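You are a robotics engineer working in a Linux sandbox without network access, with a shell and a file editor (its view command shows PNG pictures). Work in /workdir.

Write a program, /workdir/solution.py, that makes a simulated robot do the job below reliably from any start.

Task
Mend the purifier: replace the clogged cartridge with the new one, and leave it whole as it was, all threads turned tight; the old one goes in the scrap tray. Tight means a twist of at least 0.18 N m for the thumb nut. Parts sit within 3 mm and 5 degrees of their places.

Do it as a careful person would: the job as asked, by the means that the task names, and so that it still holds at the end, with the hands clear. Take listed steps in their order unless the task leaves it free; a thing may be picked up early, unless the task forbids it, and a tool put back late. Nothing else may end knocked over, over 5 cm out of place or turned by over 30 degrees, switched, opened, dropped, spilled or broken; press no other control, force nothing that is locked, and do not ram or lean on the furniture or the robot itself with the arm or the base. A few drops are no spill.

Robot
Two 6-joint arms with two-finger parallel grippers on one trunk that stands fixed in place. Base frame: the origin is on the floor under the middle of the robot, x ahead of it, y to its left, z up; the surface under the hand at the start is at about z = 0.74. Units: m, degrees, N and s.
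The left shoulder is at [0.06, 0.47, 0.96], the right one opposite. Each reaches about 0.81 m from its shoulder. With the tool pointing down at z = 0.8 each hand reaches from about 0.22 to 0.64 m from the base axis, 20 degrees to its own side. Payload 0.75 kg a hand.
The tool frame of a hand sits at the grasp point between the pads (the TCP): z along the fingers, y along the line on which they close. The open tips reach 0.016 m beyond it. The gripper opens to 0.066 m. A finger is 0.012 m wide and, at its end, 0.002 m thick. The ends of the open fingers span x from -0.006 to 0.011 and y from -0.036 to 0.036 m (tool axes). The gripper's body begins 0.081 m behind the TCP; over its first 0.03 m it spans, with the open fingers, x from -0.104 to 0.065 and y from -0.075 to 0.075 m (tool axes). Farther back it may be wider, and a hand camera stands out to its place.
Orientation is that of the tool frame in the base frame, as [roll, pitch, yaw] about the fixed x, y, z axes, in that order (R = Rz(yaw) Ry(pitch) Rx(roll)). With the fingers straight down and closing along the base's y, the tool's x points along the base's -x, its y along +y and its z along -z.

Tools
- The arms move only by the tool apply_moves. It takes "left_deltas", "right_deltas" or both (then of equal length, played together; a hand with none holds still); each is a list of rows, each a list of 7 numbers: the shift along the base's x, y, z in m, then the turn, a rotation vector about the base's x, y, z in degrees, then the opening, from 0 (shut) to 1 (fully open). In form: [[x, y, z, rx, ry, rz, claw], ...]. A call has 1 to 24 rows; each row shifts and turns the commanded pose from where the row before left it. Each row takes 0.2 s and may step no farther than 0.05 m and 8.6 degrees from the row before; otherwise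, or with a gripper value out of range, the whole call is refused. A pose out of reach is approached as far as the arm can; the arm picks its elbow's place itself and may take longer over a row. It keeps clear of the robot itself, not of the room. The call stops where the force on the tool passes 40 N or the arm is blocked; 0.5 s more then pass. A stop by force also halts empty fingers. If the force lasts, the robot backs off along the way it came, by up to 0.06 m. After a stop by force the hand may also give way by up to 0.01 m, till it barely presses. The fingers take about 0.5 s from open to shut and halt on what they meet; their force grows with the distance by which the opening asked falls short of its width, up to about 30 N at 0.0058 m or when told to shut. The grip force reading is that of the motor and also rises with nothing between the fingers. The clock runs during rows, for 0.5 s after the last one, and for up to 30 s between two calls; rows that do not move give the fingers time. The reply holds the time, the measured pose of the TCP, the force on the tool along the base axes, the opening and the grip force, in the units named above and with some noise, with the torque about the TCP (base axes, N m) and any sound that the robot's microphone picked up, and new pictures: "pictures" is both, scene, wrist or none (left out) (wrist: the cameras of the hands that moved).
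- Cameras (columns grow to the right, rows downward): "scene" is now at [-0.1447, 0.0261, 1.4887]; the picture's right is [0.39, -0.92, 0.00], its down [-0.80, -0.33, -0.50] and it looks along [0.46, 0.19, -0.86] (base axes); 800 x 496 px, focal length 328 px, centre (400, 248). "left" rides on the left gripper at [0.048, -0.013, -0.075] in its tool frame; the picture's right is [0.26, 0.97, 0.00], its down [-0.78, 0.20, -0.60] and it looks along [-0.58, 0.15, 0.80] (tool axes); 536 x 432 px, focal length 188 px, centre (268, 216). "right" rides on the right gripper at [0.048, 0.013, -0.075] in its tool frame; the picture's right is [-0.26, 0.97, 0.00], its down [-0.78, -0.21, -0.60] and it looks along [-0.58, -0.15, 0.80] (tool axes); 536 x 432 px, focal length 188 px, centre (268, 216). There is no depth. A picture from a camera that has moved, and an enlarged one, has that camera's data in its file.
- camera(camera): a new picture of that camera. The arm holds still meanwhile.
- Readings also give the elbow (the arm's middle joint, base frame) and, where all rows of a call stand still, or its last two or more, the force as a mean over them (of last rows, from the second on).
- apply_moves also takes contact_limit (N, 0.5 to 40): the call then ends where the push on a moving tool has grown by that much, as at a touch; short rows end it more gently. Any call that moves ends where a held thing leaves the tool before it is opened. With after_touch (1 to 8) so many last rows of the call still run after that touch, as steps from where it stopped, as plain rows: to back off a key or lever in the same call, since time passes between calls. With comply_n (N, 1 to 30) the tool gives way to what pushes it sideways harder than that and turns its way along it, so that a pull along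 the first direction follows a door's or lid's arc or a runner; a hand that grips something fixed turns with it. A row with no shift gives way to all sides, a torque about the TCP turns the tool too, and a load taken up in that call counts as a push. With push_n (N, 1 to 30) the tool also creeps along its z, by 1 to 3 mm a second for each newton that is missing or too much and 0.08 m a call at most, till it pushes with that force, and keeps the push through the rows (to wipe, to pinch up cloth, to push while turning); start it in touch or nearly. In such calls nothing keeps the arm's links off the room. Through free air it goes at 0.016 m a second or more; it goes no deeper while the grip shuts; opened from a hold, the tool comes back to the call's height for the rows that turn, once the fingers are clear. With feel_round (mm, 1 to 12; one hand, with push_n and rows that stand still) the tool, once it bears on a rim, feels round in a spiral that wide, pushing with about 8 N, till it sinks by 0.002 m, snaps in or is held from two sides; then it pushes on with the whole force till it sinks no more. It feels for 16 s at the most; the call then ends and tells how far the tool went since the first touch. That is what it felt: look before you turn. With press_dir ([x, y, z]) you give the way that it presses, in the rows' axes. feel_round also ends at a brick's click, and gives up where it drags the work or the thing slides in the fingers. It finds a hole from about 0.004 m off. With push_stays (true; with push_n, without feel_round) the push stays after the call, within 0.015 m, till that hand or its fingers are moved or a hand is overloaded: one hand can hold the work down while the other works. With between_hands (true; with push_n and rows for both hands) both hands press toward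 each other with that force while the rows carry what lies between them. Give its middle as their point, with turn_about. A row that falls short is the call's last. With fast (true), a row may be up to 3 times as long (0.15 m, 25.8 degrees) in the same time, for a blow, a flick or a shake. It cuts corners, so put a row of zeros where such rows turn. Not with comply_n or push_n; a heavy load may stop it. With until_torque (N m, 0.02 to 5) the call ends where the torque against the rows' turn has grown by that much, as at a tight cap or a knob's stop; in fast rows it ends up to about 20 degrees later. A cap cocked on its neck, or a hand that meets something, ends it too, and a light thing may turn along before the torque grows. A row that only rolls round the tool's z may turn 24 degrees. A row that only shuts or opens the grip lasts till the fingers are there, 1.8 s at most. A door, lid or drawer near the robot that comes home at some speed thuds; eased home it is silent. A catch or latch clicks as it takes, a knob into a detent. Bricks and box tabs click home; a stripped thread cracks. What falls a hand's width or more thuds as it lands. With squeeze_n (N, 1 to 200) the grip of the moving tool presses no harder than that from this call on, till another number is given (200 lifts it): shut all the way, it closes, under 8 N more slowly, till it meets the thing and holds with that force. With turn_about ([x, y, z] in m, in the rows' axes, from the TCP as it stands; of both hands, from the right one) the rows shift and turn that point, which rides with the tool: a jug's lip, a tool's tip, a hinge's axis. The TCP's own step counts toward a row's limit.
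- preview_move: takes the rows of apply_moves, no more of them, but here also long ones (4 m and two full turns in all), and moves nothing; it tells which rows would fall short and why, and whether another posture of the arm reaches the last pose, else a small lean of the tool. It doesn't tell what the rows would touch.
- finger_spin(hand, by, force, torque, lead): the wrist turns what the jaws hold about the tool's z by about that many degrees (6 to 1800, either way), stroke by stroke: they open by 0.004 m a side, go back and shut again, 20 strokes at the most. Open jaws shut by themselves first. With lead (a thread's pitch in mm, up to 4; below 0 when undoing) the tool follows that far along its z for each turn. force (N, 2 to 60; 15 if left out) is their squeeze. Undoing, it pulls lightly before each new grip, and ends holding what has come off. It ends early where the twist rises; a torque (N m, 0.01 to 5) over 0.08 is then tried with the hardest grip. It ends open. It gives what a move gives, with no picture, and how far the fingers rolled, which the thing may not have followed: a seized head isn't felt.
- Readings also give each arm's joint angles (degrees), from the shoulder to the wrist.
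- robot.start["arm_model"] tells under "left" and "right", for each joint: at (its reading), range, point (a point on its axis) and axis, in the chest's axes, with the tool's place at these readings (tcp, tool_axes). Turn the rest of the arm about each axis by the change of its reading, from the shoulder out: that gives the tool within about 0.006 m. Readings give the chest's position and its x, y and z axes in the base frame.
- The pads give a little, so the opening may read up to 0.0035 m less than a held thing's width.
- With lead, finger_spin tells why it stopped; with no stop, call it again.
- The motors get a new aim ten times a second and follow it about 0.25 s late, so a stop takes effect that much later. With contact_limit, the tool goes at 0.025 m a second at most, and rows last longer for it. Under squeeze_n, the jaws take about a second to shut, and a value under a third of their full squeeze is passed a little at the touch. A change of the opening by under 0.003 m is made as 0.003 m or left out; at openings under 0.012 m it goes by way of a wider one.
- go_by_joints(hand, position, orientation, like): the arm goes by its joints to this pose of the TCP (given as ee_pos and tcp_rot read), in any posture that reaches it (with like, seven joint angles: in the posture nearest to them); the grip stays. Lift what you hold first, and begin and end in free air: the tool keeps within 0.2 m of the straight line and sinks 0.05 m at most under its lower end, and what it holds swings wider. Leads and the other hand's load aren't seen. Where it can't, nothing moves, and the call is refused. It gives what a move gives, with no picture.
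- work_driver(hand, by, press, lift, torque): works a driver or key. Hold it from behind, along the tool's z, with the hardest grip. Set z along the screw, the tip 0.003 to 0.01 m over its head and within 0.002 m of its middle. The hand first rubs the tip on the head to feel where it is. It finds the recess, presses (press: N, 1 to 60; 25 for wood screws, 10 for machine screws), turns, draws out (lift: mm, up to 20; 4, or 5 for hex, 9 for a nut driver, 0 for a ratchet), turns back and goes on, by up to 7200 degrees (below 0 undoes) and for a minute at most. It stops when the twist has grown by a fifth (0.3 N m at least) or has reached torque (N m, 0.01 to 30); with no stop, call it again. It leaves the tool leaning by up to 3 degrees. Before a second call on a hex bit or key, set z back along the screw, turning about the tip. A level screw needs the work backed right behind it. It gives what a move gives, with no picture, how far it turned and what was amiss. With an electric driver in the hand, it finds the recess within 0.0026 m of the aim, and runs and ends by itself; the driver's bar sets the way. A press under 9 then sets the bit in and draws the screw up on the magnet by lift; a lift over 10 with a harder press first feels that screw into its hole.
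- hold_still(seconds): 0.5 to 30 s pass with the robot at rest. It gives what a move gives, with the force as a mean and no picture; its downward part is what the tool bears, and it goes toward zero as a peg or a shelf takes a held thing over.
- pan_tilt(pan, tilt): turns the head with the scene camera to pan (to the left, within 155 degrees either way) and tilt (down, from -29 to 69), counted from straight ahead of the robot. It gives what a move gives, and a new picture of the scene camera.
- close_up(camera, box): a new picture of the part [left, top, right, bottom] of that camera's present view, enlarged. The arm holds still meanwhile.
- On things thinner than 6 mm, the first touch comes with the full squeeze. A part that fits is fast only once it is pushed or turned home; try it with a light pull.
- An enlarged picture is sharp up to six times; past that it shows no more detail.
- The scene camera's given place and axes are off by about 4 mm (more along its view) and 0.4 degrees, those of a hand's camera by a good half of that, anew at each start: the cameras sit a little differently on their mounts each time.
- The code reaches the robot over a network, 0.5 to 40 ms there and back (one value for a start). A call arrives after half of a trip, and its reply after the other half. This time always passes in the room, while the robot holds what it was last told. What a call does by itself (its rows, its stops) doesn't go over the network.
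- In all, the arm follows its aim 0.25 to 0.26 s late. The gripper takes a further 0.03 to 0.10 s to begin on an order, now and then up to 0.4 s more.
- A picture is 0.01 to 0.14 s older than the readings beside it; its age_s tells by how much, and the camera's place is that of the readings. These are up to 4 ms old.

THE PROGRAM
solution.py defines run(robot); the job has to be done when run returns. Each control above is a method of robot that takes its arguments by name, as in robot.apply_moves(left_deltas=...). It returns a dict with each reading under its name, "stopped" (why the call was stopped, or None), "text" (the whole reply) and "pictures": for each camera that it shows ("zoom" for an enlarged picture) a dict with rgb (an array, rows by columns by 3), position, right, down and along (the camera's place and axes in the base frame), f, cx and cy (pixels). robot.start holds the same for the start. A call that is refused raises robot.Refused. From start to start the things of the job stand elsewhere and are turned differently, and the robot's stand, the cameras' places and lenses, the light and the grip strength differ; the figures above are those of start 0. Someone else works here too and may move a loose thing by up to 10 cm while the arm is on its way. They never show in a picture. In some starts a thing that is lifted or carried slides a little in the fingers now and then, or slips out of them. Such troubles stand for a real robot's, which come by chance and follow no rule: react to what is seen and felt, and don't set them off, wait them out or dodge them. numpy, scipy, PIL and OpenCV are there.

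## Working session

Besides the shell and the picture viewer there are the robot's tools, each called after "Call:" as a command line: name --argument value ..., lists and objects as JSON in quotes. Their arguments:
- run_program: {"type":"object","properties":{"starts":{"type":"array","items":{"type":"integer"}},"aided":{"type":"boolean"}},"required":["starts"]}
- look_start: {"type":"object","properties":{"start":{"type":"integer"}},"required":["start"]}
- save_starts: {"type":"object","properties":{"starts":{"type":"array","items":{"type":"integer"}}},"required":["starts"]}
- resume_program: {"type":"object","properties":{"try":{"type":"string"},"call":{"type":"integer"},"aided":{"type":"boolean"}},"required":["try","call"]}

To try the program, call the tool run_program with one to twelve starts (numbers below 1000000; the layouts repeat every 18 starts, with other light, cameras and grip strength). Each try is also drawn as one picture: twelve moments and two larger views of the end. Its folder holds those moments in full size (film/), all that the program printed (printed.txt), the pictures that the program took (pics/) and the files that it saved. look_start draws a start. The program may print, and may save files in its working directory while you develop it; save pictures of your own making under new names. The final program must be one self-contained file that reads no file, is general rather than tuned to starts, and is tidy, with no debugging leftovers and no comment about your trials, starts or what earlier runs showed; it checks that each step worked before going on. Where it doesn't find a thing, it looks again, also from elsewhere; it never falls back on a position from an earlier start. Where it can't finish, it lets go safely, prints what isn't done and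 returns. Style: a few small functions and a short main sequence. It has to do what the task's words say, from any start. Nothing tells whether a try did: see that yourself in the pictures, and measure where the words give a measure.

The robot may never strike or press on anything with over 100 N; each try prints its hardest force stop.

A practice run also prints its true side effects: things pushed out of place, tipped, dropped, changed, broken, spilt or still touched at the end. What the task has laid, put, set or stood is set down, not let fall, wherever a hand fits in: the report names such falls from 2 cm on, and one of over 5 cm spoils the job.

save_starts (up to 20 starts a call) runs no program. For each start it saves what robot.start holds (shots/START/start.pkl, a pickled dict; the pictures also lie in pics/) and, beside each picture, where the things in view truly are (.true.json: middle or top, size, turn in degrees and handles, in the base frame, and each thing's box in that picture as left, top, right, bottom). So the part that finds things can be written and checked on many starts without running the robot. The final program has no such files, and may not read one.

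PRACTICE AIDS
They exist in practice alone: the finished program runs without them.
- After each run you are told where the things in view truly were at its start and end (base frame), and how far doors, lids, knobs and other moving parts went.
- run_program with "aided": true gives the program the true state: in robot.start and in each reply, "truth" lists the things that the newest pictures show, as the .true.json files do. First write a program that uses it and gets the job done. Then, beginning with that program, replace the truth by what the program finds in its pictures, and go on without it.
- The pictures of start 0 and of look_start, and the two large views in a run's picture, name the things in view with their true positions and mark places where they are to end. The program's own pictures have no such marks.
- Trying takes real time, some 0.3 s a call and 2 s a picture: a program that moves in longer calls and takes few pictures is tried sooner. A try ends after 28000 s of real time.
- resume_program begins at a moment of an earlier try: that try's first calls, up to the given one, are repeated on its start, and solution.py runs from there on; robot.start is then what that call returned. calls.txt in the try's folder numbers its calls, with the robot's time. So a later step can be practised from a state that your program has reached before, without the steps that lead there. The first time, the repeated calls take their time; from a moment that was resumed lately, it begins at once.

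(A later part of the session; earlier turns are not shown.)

View /workdir/runs/037_start622/film.png

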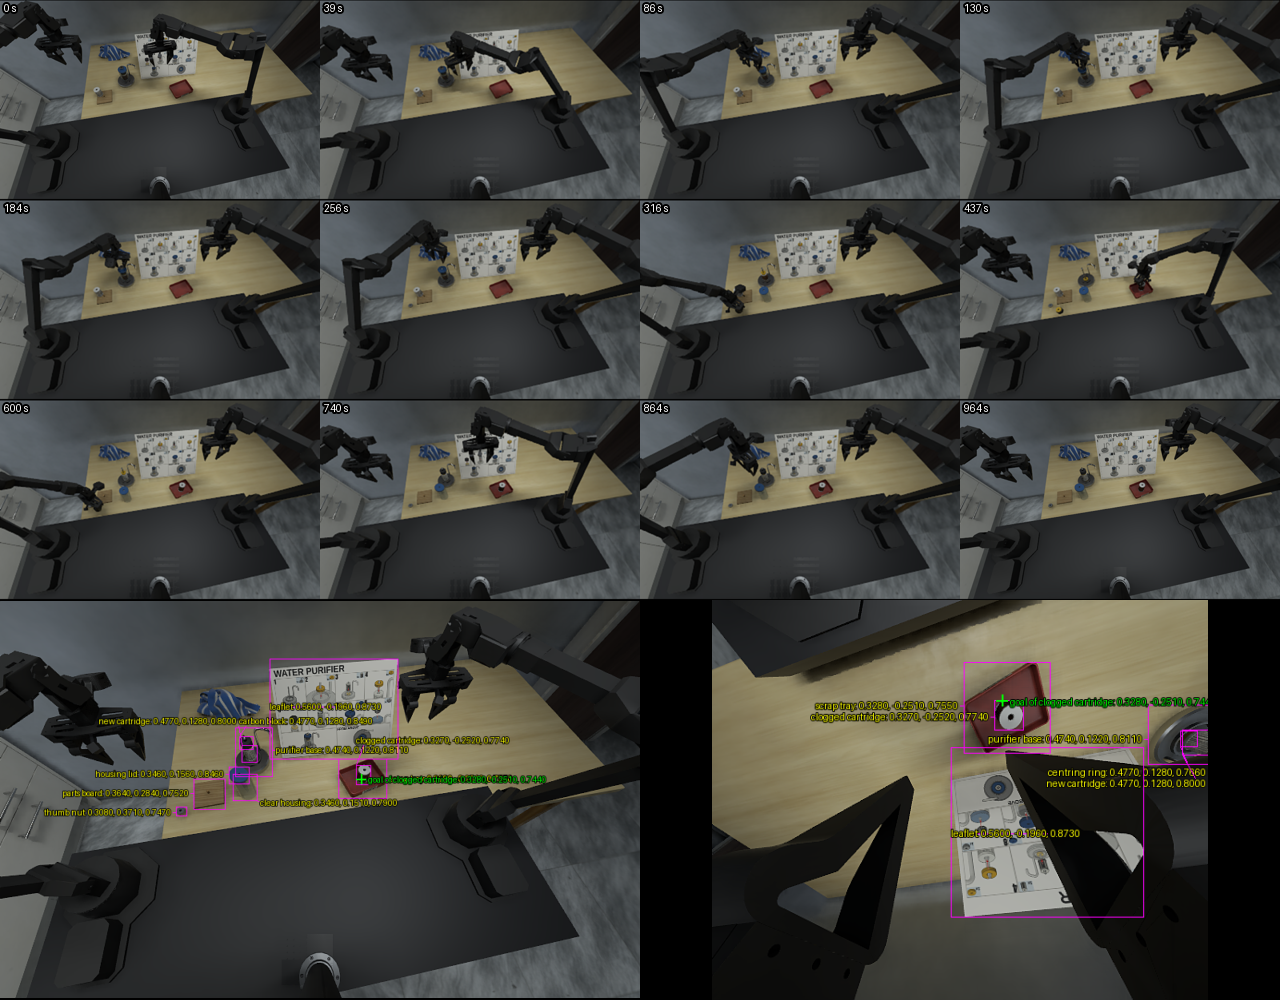

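View /workdir/runs/037_start513/film.png

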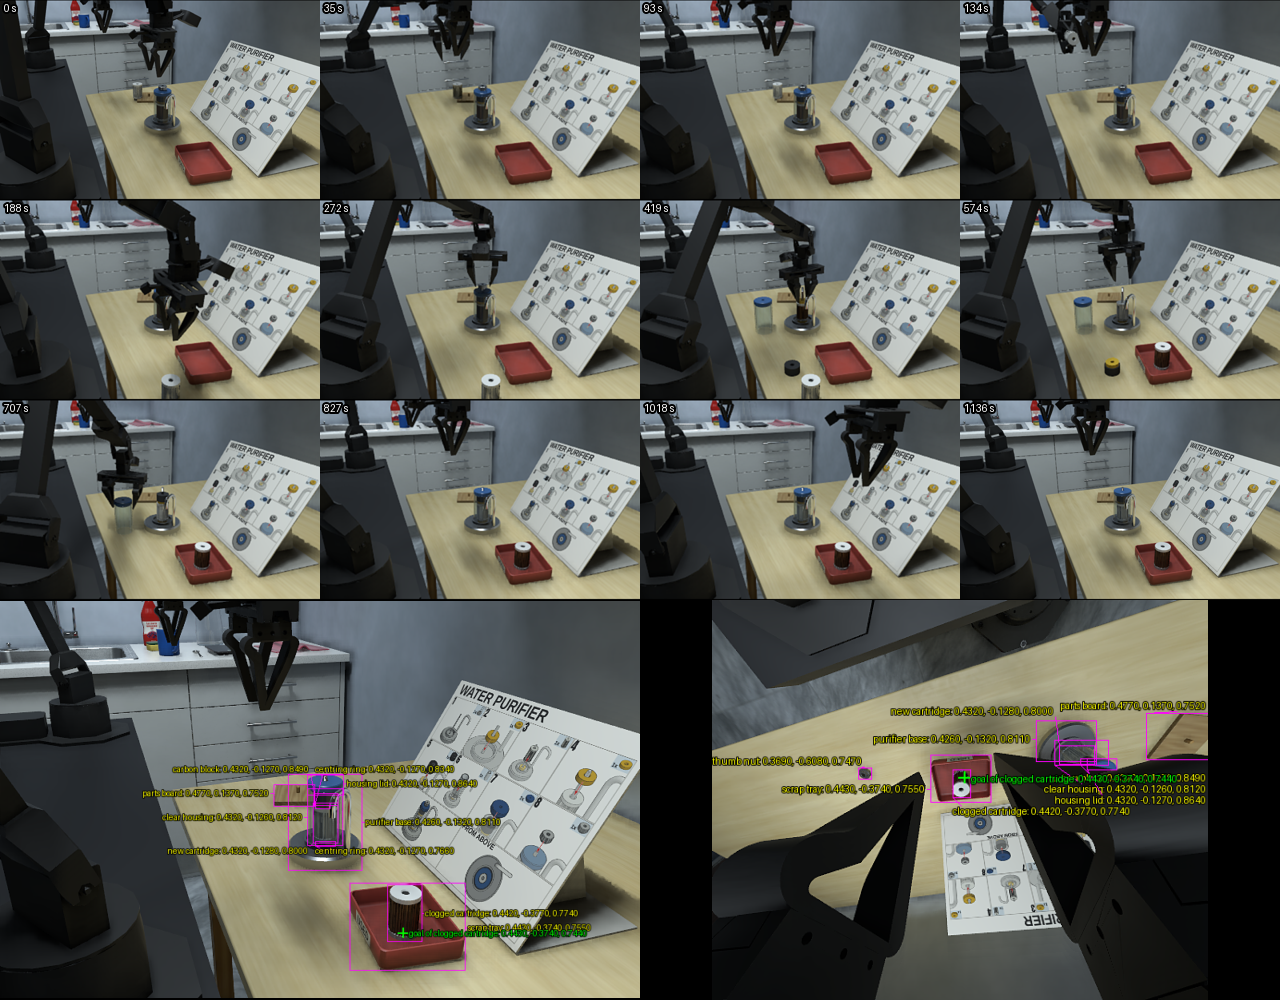

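```bash
cd /workdir && sed -n 1,520p solution.py
```

```text
"""Replace the clogged cartridge of a water purifier, guided by the hand cameras.

All parts are round, so each is found by laying its outline on the edges of a picture. Both arms are first calibrated
on the closed purifier. One hand then takes the parts off the rod and puts them back; the other helps with the
cartridges. The job itself is listed in steps(), at the end. Shapes are given in millimetres, all else in metres.
"""
import copy
import itertools
from contextlib import suppress
from functools import partial

import cv2
import numpy as np
from scipy import ndimage
from scipy.optimize import least_squares
from scipy.spatial import ConvexHull
from scipy.spatial.transform import Rotation

UP = np.array([0.0, 0.0, 1.0])
JOINTS = [0, 1, 3, 4, 5, 6]  # the six readings that belong to real joints
FRICTION = np.radians([0.05, 0.74, 0.28, 0.02, 0.11, 0.1])  # how far each joint trails its aim
SAG = np.radians([0.0, -1.0, -0.45, 0.0, -0.05, 0.0])  # the lead that each joint needs against its load
TOUCH = 6.0  # upward force on the tool that means contact
OPEN = 0.066  # the gripper's widest gap
TABLE = 0.74
ROD = 0.142  # height of the tip of the purifier's threaded rod


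class Trouble(Exception):
    """A step did not work."""


# ---- Geometry and arm motion ----

def unit(v):
    return v / np.linalg.norm(v, axis=-1, keepdims=True)


def best(options):
    """The option with the highest first entry."""
    return max(options, key=lambda option: option[0])


def turn(rotvec):
    return Rotation.from_rotvec(rotvec).as_matrix()


def rotvec(R):
    return Rotation.from_matrix(R).as_rotvec()


def align(a, b):
    """The least turn that brings direction a onto direction b."""
    normal = np.cross(a, b)
    return turn(unit(normal + 1e-12) * np.arctan2(np.linalg.norm(normal), a @ b))


def shift(before, after):
    """The row that takes one pose to another."""
    return np.r_[after[0] - before[0], np.degrees(rotvec(after[1] @ before[1].T))]


def heading_of(v):
    return np.arctan2(v[1], v[0])


def tool_axes(heading, lean=0.0):
    """Fingers down, camera behind them as seen along the heading, tips leaning forward."""
    return Rotation.from_euler("yz", [-lean, heading]).as_matrix() @ np.diag([-1.0, 1.0, -1.0])


class Arm:
    """One arm, moved in true coordinates: its readings plus calibrated joint offsets."""

    def __init__(self, robot, side):
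        self.robot, self.side = robot, side
        self.sign = 1 if side == "left" else -1
        model, chest = robot.start["arm_model"][side], np.array(robot.start["chest position"])
        self.axes = unit(np.array(model["axis"])[JOINTS])
        self.points = np.array(model["point"])[JOINTS] + chest
        self.home = np.radians(model["at"])[JOINTS]
        self.limits = np.radians(model["range"])[JOINTS]
        self.home_pose = np.array(model["tcp"]) + chest, turn(rotvec(np.array(model["tool_axes"]).T))
        self.points[5], self.axes[5] = self.home_pose[0], -self.sign * self.home_pose[1][:, 2]
        self.offsets, self.claw, self.load = np.zeros(6), 1.0, None
        self.note(robot.start)
        self.aim, self.sag, self.adrift = self.read + SAG, SAG, True
        p, R = self.fk(self.read)[:2]
        picture = robot.start["pictures"][side]
        self.eye = (picture["position"] - p) @ R
        self.eye_axes = turn(rotvec(R.T @ np.stack([picture["right"], picture["down"], picture["along"]], 1)))

    def fk(self, q):
        """Tool position, tool axes and Jacobian at these joint angles."""
        R, t, axes, points = np.eye(3), np.zeros(3), [], []
        for axis, point, r in zip(self.axes, self.points, turn(self.axes * (q - self.home)[:, None])):
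            axes.append(R @ axis)
            points.append(R @ point + t)
            R, t = R @ r, t + R @ (point - r @ point)
        p = R @ self.home_pose[0] + t
        return p, R @ self.home_pose[1], np.r_[np.cross(axes, p - np.array(points)).T, np.transpose(axes)]

    def ik(self, p, R, q):
        for _ in range(40):
            here, axes, J = self.fk(q)
            step = np.linalg.solve(J.T @ J + 2e-5 * np.eye(6), J.T @ np.r_[p - here, rotvec(R @ axes.T)])
            q = q + step / max(1.0, np.abs(step).max() / 0.3)
            q[2] = max(q[2], np.radians(6))
            if np.abs(step).max() < 1e-5:
                break
        return q

    def note(self, reply):
        self.reply, self.width = reply, reply[self.side + "_width"]
        self.support, self.torque = reply[self.side + "_wrist_force"][2], reply[self.side + "_moment"][2]
        R = Rotation.from_euler("xyz", reply[self.side + "_tcp_rot"], degrees=True).as_matrix()
        self.read = self.ik(np.array(reply[self.side + "_ee_pos"]), R,
                            np.radians(reply[self.side + "_joint angles"])[JOINTS])

    @property
    def pose(self):
        return self.fk(self.read + self.offsets)[:2]

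    def bearing(self, p):
        return heading_of(p - self.points[1])

    def spare_reach(self, p, R):
        """How much farther the wrist could go before the elbow is too straight to steer well."""
        return 0.59 - np.linalg.norm(p - 0.2 * R[..., 2] - self.points[1], axis=-1)

    def solve(self, p, R):
        """Joint angles for this pose, with the wrist unflipped and its roll in range."""
        q = np.array([-self.sign * self.bearing(p - 0.2 * R[:, 2]), 0.3, 1.4, 1.6 * (R[2, 2] > -0.5), 1.4, 0.0])
        axes = self.fk(q)[1]
        q[5] = -self.sign * np.arctan2(R[:, 0] @ axes[:, 1], R[:, 0] @ axes[:, 0])
        q = self.ik(p, R, q)
        q[5] = (q[5] + np.pi) % (2 * np.pi) - np.pi
        return q

    def meets_body(self, p, R):
        """Whether the robot's own body is in the way of coming down to this pose."""
        low, axes = self.fk(self.solve(p, R) - self.offsets + self.sag)[:2]
        rows = [[*shift(self.fk(self.aim), (low + UP * 0.17, axes)), self.claw], [0, 0, -0.174, 0, 0, 0, self.claw]]
        return "robot's body" in self.robot.preview_move(**{self.side + "_deltas": np.array(rows).tolist()})["text"]

    def move(self, p, R, step=0.035, touch=False, **options):
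        """Go in a straight line, leading each joint by its friction so that none hangs back."""
        start = q = self.read
        p0, swing = self.pose[0], self.solve(p, R) - self.offsets - start
        axes = [self.fk(start + self.offsets + share * swing)[1] for share in np.linspace(0, 1, 9)]
        turned = 8 * max(np.linalg.norm(rotvec(a @ b.T)) for a, b in zip(axes, axes[1:]))
        count = int(np.ceil(max(np.linalg.norm(p - p0) / step, turned / 0.11, 1)))
        lag, rows, aim = self.aim - self.sag - q, [], self.fk(self.aim)
        for share in np.arange(1, count + 1) / count:
            axes = self.fk(start + self.offsets + share * swing)[1]
            new = self.ik(p0 + share * (p - p0), axes, q + self.offsets) - self.offsets
            way = np.sign(new - q) * (np.abs(new - q) * count > 6e-4)
            lag = np.where(way == 0, 0.8 * np.clip(lag, -FRICTION, FRICTION), way * FRICTION)
            q, before, aim = new, aim, self.fk(new + lag + self.sag)
            row = shift(before, aim)
            parts = int(max(np.linalg.norm(row[:3]) / 0.049, np.linalg.norm(row[3:]) / 8.5)) + 1
            rows += [[*row / parts, self.claw]] * parts
        self.aim = q + lag + self.sag
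        rest = [[0, 0, 0, 0, 0, 0, self.claw]] * (1 + 2 * int(np.abs(swing).max() / count > 0.025))
        if self.play(rows + rest, **options) and not touch:
            self.learn(way * (way * (self.read - start) > 0.002))
        return not self.reply["stopped"]

    def learn(self, way):
        """After a move through free air, put down to sag whatever friction does not explain."""
        seen = self.aim - self.sag - self.read
        if self.support < TOUCH and not self.adrift:
            self.sag = self.sag + 0.5 * (seen - np.where(way == 0, np.clip(seen, -FRICTION, FRICTION), way * FRICTION))

    def anchor(self):
        """The motors' aim wanders, and a stop loses it: give them a new one where the arm stands."""
        p, R = self.fk(self.read + SAG)[:2]
        self.note(self.robot.go_by_joints(
            hand=self.side, position=p.tolist(), like=self.reply[self.side + "_joint angles"],
            orientation=Rotation.from_matrix(R).as_euler("xyz", degrees=True).tolist()))
        self.aim, self.sag, self.adrift = self.ik(p, R, self.read), SAG, False

    def trim(self, goal, point, level=False):
        """Bring this point of the tool over the goal, or also to its level, with the joints that have the least play."""
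        for count in range(8):
            p, R, J = self.fk(self.read + self.offsets)
            error = goal - p - R @ point
            if np.linalg.norm(error * [1, 1, level]) > 0.025:
                raise Trouble(f"the {self.side} arm does not get to its place")
            rising = level and abs(error[2]) > 0.0012 and (error[2] > 0 or self.support < TOUCH)
            if not rising and (count > 2 or np.linalg.norm(error[:2]) < 0.0006):
                break
            levers = (J[:3].T + np.cross(J[3:].T, R @ point)) * np.outer([1, 0, rising, 0, 1, 0], [1, 1, rising])
            change, start = error @ np.linalg.pinv(levers), self.read
            way = np.sign(change) * (np.abs(change) * np.linalg.norm(levers, axis=1) > 0.00025)
            before = self.fk(self.aim)
            self.aim = np.where(way == 0, self.aim, start + change + way * FRICTION + self.sag)
            self.play([[*shift(before, self.fk(self.aim)), self.claw], [0] * 6 + [self.claw]])
            self.learn(way * (way * (self.read - start) > 0))

    @property
    def twist(self):
        """The wrist's roll in degrees, anticlockwise as seen from behind the hand."""
        return self.sign * np.degrees(self.read[5])

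    def roll(self, degrees, step=23.0, **options):
        """Turn the last joint alone."""
        count = int(abs(degrees) / step) + 1
        row = [0, 0, 0, *(-self.fk(self.aim)[1][:, 2] * degrees / count), self.claw]
        self.aim = self.aim + np.radians([0, 0, 0, 0, 0, self.sign * degrees])
        return self.play([row] * count, **options)

    def play(self, rows, **options):
        """Run these rows; false if they were stopped."""
        for first in range(0, len(rows), 24):
            some = np.array(rows[first:first + 24], float).tolist()
            self.note(self.robot.apply_moves(**{self.side + "_deltas": some}, **options))
            if self.reply["stopped"] or "out of reach" in self.reply["text"]:
                self.aim, self.adrift = self.read + self.sag, True
            if self.lost_load:
                raise Trouble(f"the {self.load.name} slipped out of the fingers")
            if self.reply["stopped"]:
                return False
        return True

    @property
    def lost_load(self):
        return self.load is not None and self.width < self.load.width - 0.006

    def grip(self, width):
        self.claw = float(np.clip(width / OPEN, 0, 1))
        self.play([[0, 0, 0, 0, 0, 0, self.claw]], squeeze_n=200)

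    def release(self, width):
        """Stop pressing, then open the fingers."""
        self.move(*self.pose, touch=True)
        self.grip(width)

    def look(self, at=None, around=0.0):
        """A picture of the hand camera, enlarged on these points and what is around them if there are any."""
        if at is None:
            return View(self, self.robot.camera(camera=self.side)["pictures"][self.side])
        whole = self.robot.start["pictures"][self.side]
        p, R = self.pose
        seen = (np.atleast_2d(at) - p - R @ self.eye) @ R @ self.eye_axes
        scale = whole["f"] / np.maximum(seen[:, 2:], 0.02)
        uv = seen[:, :2] * scale + [whole["cx"], whole["cy"]]
        low, high = (uv - around * scale).min(0), (uv + around * scale).max(0)
        size = np.array(whole["rgb"].shape[1::-1])
        half = size / 2 * np.clip(1.25 * ((high - low) / size).max(), 0.25, 0.8)
        middle = np.clip((low + high) / 2, half, size - half)
        box = np.r_[middle - half, middle + half].round().astype(int).tolist()
        return View(self, self.robot.close_up(camera=self.side, box=box)["pictures"]["zoom"])

    def travel(self, p, R):
        """Rise above all that stands on the table, go across and come down to this pose."""
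        here, axes = self.pose
        height = TABLE + 0.165 + (max(self.load.in_hand[0][2], 0.018) if self.load else 0.018)
        if np.linalg.norm((p - here)[:2]) > 0.015 or np.linalg.norm(rotvec(R @ axes.T)) > 0.45:
            if here[2] < height - 0.005:
                self.go(self.within_reach(np.r_[here[:2], height], axes), axes)
            self.anchor()
            if p[2] < height - 0.005:
                self.go(self.within_reach(np.r_[p[:2], height], R), R)
        self.go(p, R)
        if self.adrift:
            self.anchor()

    def within_reach(self, p, R):
        inward = unit((self.points[1] - p) * [1, 1, 0])
        while self.spare_reach(p, R) < 0:
            p = p + 0.002 * inward
        return p

    def go(self, p, R, **options):
        if not self.move(p, R, **options):
            raise Trouble(f"the {self.side} arm was stopped: {self.reply['stopped']}")

    def withdraw(self):
        rest = np.array([0.28, 0.34 * self.sign, 1.06])
        if self.adrift or np.linalg.norm(self.pose[0] - rest) > 0.03:
            self.travel(rest, tool_axes(0))


# ---- Seeing ----

class View:
    """A hand camera's picture, with the camera's calibrated place."""

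    def __init__(self, arm, picture):
        self.arm, self.read, self.width, self.rgb = arm, arm.read, arm.width, picture["rgb"]
        self.f, self.centre = picture["f"], np.array([picture["cx"], picture["cy"]]) - 0.5
        self.place()
        self.find_edges()

    def find_edges(self):
        self.log = np.log(cv2.GaussianBlur(self.rgb.astype(np.float32), (0, 0), 1.0) + 15)
        self.slopes = [cv2.Sobel(self.log, -1, *order) / 8 for order in ((1, 0), (0, 1))]

    def coarse(self, X, size):
        """This view, shrunk so that a pixel spans at least this size at X."""
        shrink, view = min((X - self.eye) @ self.axes[:, 2] / self.f / size, 1.0), copy.copy(self)
        view.rgb = cv2.resize(self.rgb, None, fx=max(shrink, 0.05), fy=max(shrink, 0.05), interpolation=cv2.INTER_AREA)
        view.f, view.centre = self.f * shrink, (self.centre + 0.5) * shrink - 0.5
        view.find_edges()
        return view

    def place(self):
        self.tcp, self.tool = self.arm.fk(self.read + self.arm.offsets)[:2]
        self.eye, self.axes = self.tcp + self.tool @ self.arm.eye, self.tool @ self.arm.eye_axes

    def pixel(self, X):
        seen = (X - self.eye) @ self.axes
        return seen[..., :2] / np.maximum(seen[..., 2:], 1e-3) * self.f + self.centre

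    def sample(self, image, uv):
        uv = uv.astype(np.float32)
        return cv2.remap(image, uv[..., 0], uv[..., 1], cv2.INTER_LINEAR)

    def edge(self, uv, normal):
        """Colour change across an edge, for rows of pixels with one normal to a row."""
        gx, gy = (self.sample(slope, uv) for slope in self.slopes)
        return np.linalg.norm(gx * normal[:, None, :1] + gy * normal[:, None, 1:], axis=-1)

    def shows(self, X):
        """Which points lie in the picture and not behind a finger."""
        uv = self.pixel(X)
        shown = np.all((uv > 3) & (uv < np.array(self.rgb.shape[1::-1]) - 4), axis=-1)
        for side in (1, -1):
            start, end = (((P - self.tcp) @ self.tool) * [1, side, 1] - [0, self.width / 2, 0] for P in (X, self.eye))
            a, b = (P @ FINGER_PLANES[:, :3].T + FINGER_PLANES[:, 3] - 0.0008 for P in (start, end))
            share = a / (a - b + 1e-12)
            enter = np.where(a > b, share, 0).max(-1).clip(0)
            leave = np.where(a < b, share, 1).min(-1)
            shown &= enter >= leave
        return shown


# The corners of a finger, in tool axes, from its pad outward.
FINGER = np.array([(8.7, 0, 16), (-1, 0, 16), (8.7, 2.6, 16), (-1, 2.6, 16), (-26, 6, -50), (-26, 30, -50),
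                   (22, 6, -45), (22, 29, -45), (33, 6, -55), (33, 30, -55), (-26, 6, -74), (22, 6, -72),
                   (-26, 34, -74), (22, 34, -72)]) / 1000
FINGER_PLANES = ConvexHull(FINGER).equations


class Shape:
    """A round thing: solid cylinders (radius, foot, top) and the rims (radius, height) that show as edges."""

    def __init__(self, solids, rims, sides=()):
        self.solids, self.rims, self.sides = (
            np.reshape(rows, (-1, size)) / 1000 for rows, size in ((solids, 3), (rims, 2), (sides, 3)))

    def under(self, other, height):
        """This shape with another one set on it at that height."""
        return Shape(*(1000 * np.r_[mine, its + height * (np.arange(its.shape[1]) > 0)] for mine, its in
                       ((self.solids, other.solids), (self.rims, other.rims), (self.sides, other.sides))))

    def hides(self, P, eye):
        d = eye - P
        hidden = np.zeros(len(P), bool)
        for radius, foot, top in self.solids:
            t0, t1 = np.sort([(foot + 2e-4 - P[:, 2]) / d[:, 2], (top - 2e-4 - P[:, 2]) / d[:, 2]], 0).clip(0, 1)
            t = np.clip(-(P * d)[:, :2].sum(1) / (d * d)[:, :2].sum(1), t0, t1)
            hidden |= (t1 > t0) & (np.linalg.norm((P + t[:, None] * d)[:, :2], axis=1) < radius - 2e-4)
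        return hidden

    def outline(self, eye):
        """Points and directions of the edges that show from this eye, in the thing's own axes."""
        P, T = [], []
        for radius, height in self.rims:
            a = np.linspace(0, 2 * np.pi, int(24 + radius * 2500), endpoint=False)
            P.append(np.c_[radius * np.cos(a), radius * np.sin(a), 0 * a + height])
            T.append(np.c_[-np.sin(a), np.cos(a), 0 * a])
        for radius, foot, top in self.sides:
            z = np.arange(foot + 0.001, top, 0.003)
            for a in heading_of(eye) + np.array([1, -1]) * np.arccos(min(1, radius / np.hypot(*eye[:2]))):
                P.append(np.c_[0 * z + radius * np.cos(a), 0 * z + radius * np.sin(a), z])
                T.append(np.tile(UP, (len(z), 1)))
        P, T = np.concatenate(P), np.concatenate(T)
        keep = ~self.hides(P, eye)
        return P[keep], T[keep]


def trace(view, shape, p, R, cover=None):
    """The shape's visible edge points at this pose, their pixels and their normals in the picture."""
    P, T = shape.outline((view.eye - p) @ R)
    X, T = P @ R.T + p, T @ R.T
    keep = view.shows(X)
    if cover:
        keep &= ~cover[0].hides((X - cover[1]) @ cover[2], (view.eye - cover[1]) @ cover[2])
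    return with_normals(view, X[keep], T[keep])


def with_normals(view, X, T):
    uv = view.pixel(X)
    along = unit(view.pixel(X + 1e-4 * T) - uv + 1e-12)
    return X, uv, np.c_[-along[:, 1], along[:, 0]]


def pixel_rates(view, X, uv, normal, moves):
    """How fast each edge point crosses its edge in the picture under each of these moves."""
    return np.stack([((view.pixel(X + 1e-5 * move) - uv) * normal).sum(1) / 1e-5 for move in moves], 1)


def best_shifts(view, X, normal, plane, reach):
    """Scores and shifts along the two axes of this plane that lay these edge points best on real edges."""
    pixels = reach * view.f / ((X.mean(0) - view.eye) @ view.axes[:, 2])
    steps = np.linspace(-reach, reach, 2 * int(min(abs(pixels), 20)) + 3)
    shifts = np.stack(np.meshgrid(steps, steps), -1).reshape(-1, 2) @ plane.T
    strength = view.edge(view.pixel(X[::2, None] + shifts), normal[::2])
    score = (strength / (strength + 0.04)).mean(0).reshape(len(steps), -1)
    score = (score * (score == ndimage.maximum_filter(score, 5))).ravel()
    return [(score[peak], shifts[peak]) for peak in np.argsort(-score)[:3]]


def edge_offsets(view, uv, normal, spread):
    """How far the nearest real edge lies from each point, and how much to trust it."""
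    steps = np.arange(-2.5 * spread - 1, 2.5 * spread + 1.1, 0.5)
    strength = view.edge(uv[:, None] + steps[:, None] * normal[:, None], normal)
    a, b, c = strength[:, :-2], strength[:, 1:-1], strength[:, 2:]
    peak = (b > a) & (b >= c)
    offset = np.where(peak, steps[1:-1] + 0.25 * (a - c) / np.minimum(a - 2 * b + c, -1e-9), 0)
    weight = peak * b ** 2 / (b ** 2 + 0.03 ** 2) * np.exp(-0.5 * (offset / spread) ** 2)
    weight /= np.maximum(weight.sum(1, keepdims=True), 1)
    return (weight * offset).sum(1) / (weight.sum(1) + 1e-9), weight.sum(1)


def refine(view, shape, pose, guess, slack, spreads, cover=None):
    """Pull a pose onto the picture's edges; slack is how far its place and tilt may be from the guess."""
    p, R = pose
    for spread in spreads:
        X, uv, normal = trace(view, shape, p, R, cover)
        if len(X) < 20:
            return 0.0, *guess
        offset, weight = edge_offsets(view, uv, normal, spread)
        J = pixel_rates(view, X, uv, normal, list(np.eye(3)) + [np.cross(axis, X - p) for axis in R.T[:2]])
        gone = np.r_[p - guess[0], (rotvec(R @ guess[1].T) @ R)[:2]]
        A = J.T * weight / spread ** 2 * min(1, 60 / len(X))
        step = np.linalg.solve(A @ J + np.diag(slack ** -2.0), A @ offset - gone / slack ** 2)
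        p, R = p + step[:3], turn(R[:, :2] @ step[3:]) @ R
    return weight.mean(), p, R


def spaced(extent, gap):
    """Evenly spaced values from minus to plus this extent, or just zero if it is small against the gap."""
    count = round(extent / gap)
    return np.arange(-count, count + 1) * extent / max(count, 1)


def fit(view, shape, p, R=np.eye(3), reach=0.01, depth=0.003, tilt=0.001, cover=None):
    """Quality, foot point and axes of a shape that stands within reach of this pose and about at its level."""
    frame = np.eye(3) if view.tool[2, 2] < -0.7 else view.tool
    radius, height = shape.rims.mean(0)
    middle, level = p + R[:, 2] * height, frame[:, 2]
    coarse, fine = view.coarse(middle, max(0.001, reach / 30)), view.coarse(middle, 0.00025)
    slack, drop = np.r_[0.03 + (depth - 0.03) * np.abs(level), tilt * np.ones(2)], (middle - view.eye) @ level
    starts, fits = [(1.0, p, R)], []
    for zoom, *leans in itertools.product(1 + spaced(depth / abs(drop), 0.0018 / radius),
                                          *(spaced(extent, 0.002 / height) for extent in slack[3:])):
        axes = turn(R[:, :2] @ leans) @ R
        foot = view.eye + (middle - view.eye) * zoom - axes[:, 2] * height
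        X, _, normal = trace(coarse, shape, foot, axes, cover)
        if len(X) >= 20:
            starts += [(score, foot + way, axes) for score, way in best_shifts(coarse, X, normal, frame[:, :2], reach)]
    for _, *start in sorted(starts, key=lambda start: -start[0])[:5 + len(starts) // 8]:
        start = refine(coarse, shape, start, (p, R), slack, (2, 2, 1.5, 1, 1, 0.7), cover)[1:]
        fits.append(refine(fine, shape, start, (p, R), slack, (3, 2, 1.5, 1, 1), cover))
    return best([(0.0, p, R)] + fits)


def fit_fingers(view, eye):
    """Quality, place and axes of the camera on the hand that lay the open fingertips' outlines on the picture."""
    lines = [((8.7, 0, 16), (-9.6, 0, 0)), ((-0.9, 0, 16), (-7.8, 2.1, -22)), ((8.7, 2.6, 16), (4.5, 9.3, -22))]
    share, skew = np.linspace(0.08, 0.92, 14)[:, None], np.zeros(3)
    P = np.concatenate([((a + share * d) / 1000 + [0, view.width / 2, 0]) * [1, s, 1] for s in (1, -1) for a, d in lines])
    T = np.repeat([unit(np.multiply(d, [1, s, 1])) for s in (1, -1) for _, d in lines], len(share), 0)
    for spread in (0, 8, 6, 4, 3, 2, 1.5, 1, 1):
        R = view.tool @ turn(-skew)
        X, uv, normal = with_normals(view, (P - eye) @ R.T + view.eye, T @ R.T)
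        if spread:
            offset, weight = edge_offsets(view, uv, normal, spread)
            weight = weight * view.edge((uv + offset[:, None] * normal)[:, None], normal)[:, 0].clip(0, 0.1) * 10
        else:
            way = best_shifts(view, X, normal, view.axes[:, :2], 0.009)[0][1]
            offset, weight = ((view.pixel(X + way) - uv) * normal).sum(1), np.ones(len(X))
        J = -pixel_rates(view, X, uv, normal, list(R.T) + [np.cross(axis, X - view.eye) for axis in R.T])
        stiff = np.repeat([1e5, (400 * (spread or 100)) ** 2], 3)
        step = np.linalg.solve(J.T * weight @ J + np.diag(stiff), J.T * weight @ offset - stiff * np.r_[0, 0, 0, skew])
        eye, skew = eye + step[:3], skew + step[3:]
    return weight.mean(), eye, turn(skew) @ view.tool.T @ view.axes


def calibrate_camera(arm):
    """Find how the camera sits on the hand, with another ground behind the fingers if need be."""
    for p in [arm.pose[0]] + [np.array([0.3, y * arm.sign, 1.06]) for y in (0.2, 0.42)]:
        arm.travel(p, tool_axes(0))
        view = arm.look(p - 0.008 * UP, 0.033)
        quality, *mount = best(fit_fingers(view, arm.eye + arm.eye_axes[:, 2] * depth)
                               for depth in np.linspace(-0.012, 0.012, 9))
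        if quality > 0.82:
            arm.eye, arm.eye_axes = mount
            return
    raise Trouble(f"the {arm.side} camera does not show the fingertips clearly")


def calibrate_joints(arm, sights):
    """Find the joint offsets under which all these sights show one upright purifier on the table."""
    seen = [(view.read, (p + 0.13 * R[:, 2] - view.tcp) @ view.tool, R[:, 2] @ view.tool) for view, p, R in sights]

    def misfit(x):
        errors = [x[:6] / np.radians([1.0, 1.0, 1.0, 3.0, 3.0, 2.0]), [(x[8] - TABLE) / 0.003]]
        for read, top, axis in seen:
            p, R = arm.fk(read + x[:6])[:2]
            errors += [(p + R @ top - x[6:] - 0.13 * UP) / 0.0004, (R @ axis)[:2] / 0.002]
        return np.concatenate(errors)

    x = least_squares(misfit, np.r_[arm.offsets, sights[0][1]], loss="soft_l1", x_scale=0.01).x
    arm.offsets = x[:6]
    for view, _, _ in sights:
        view.place()
```

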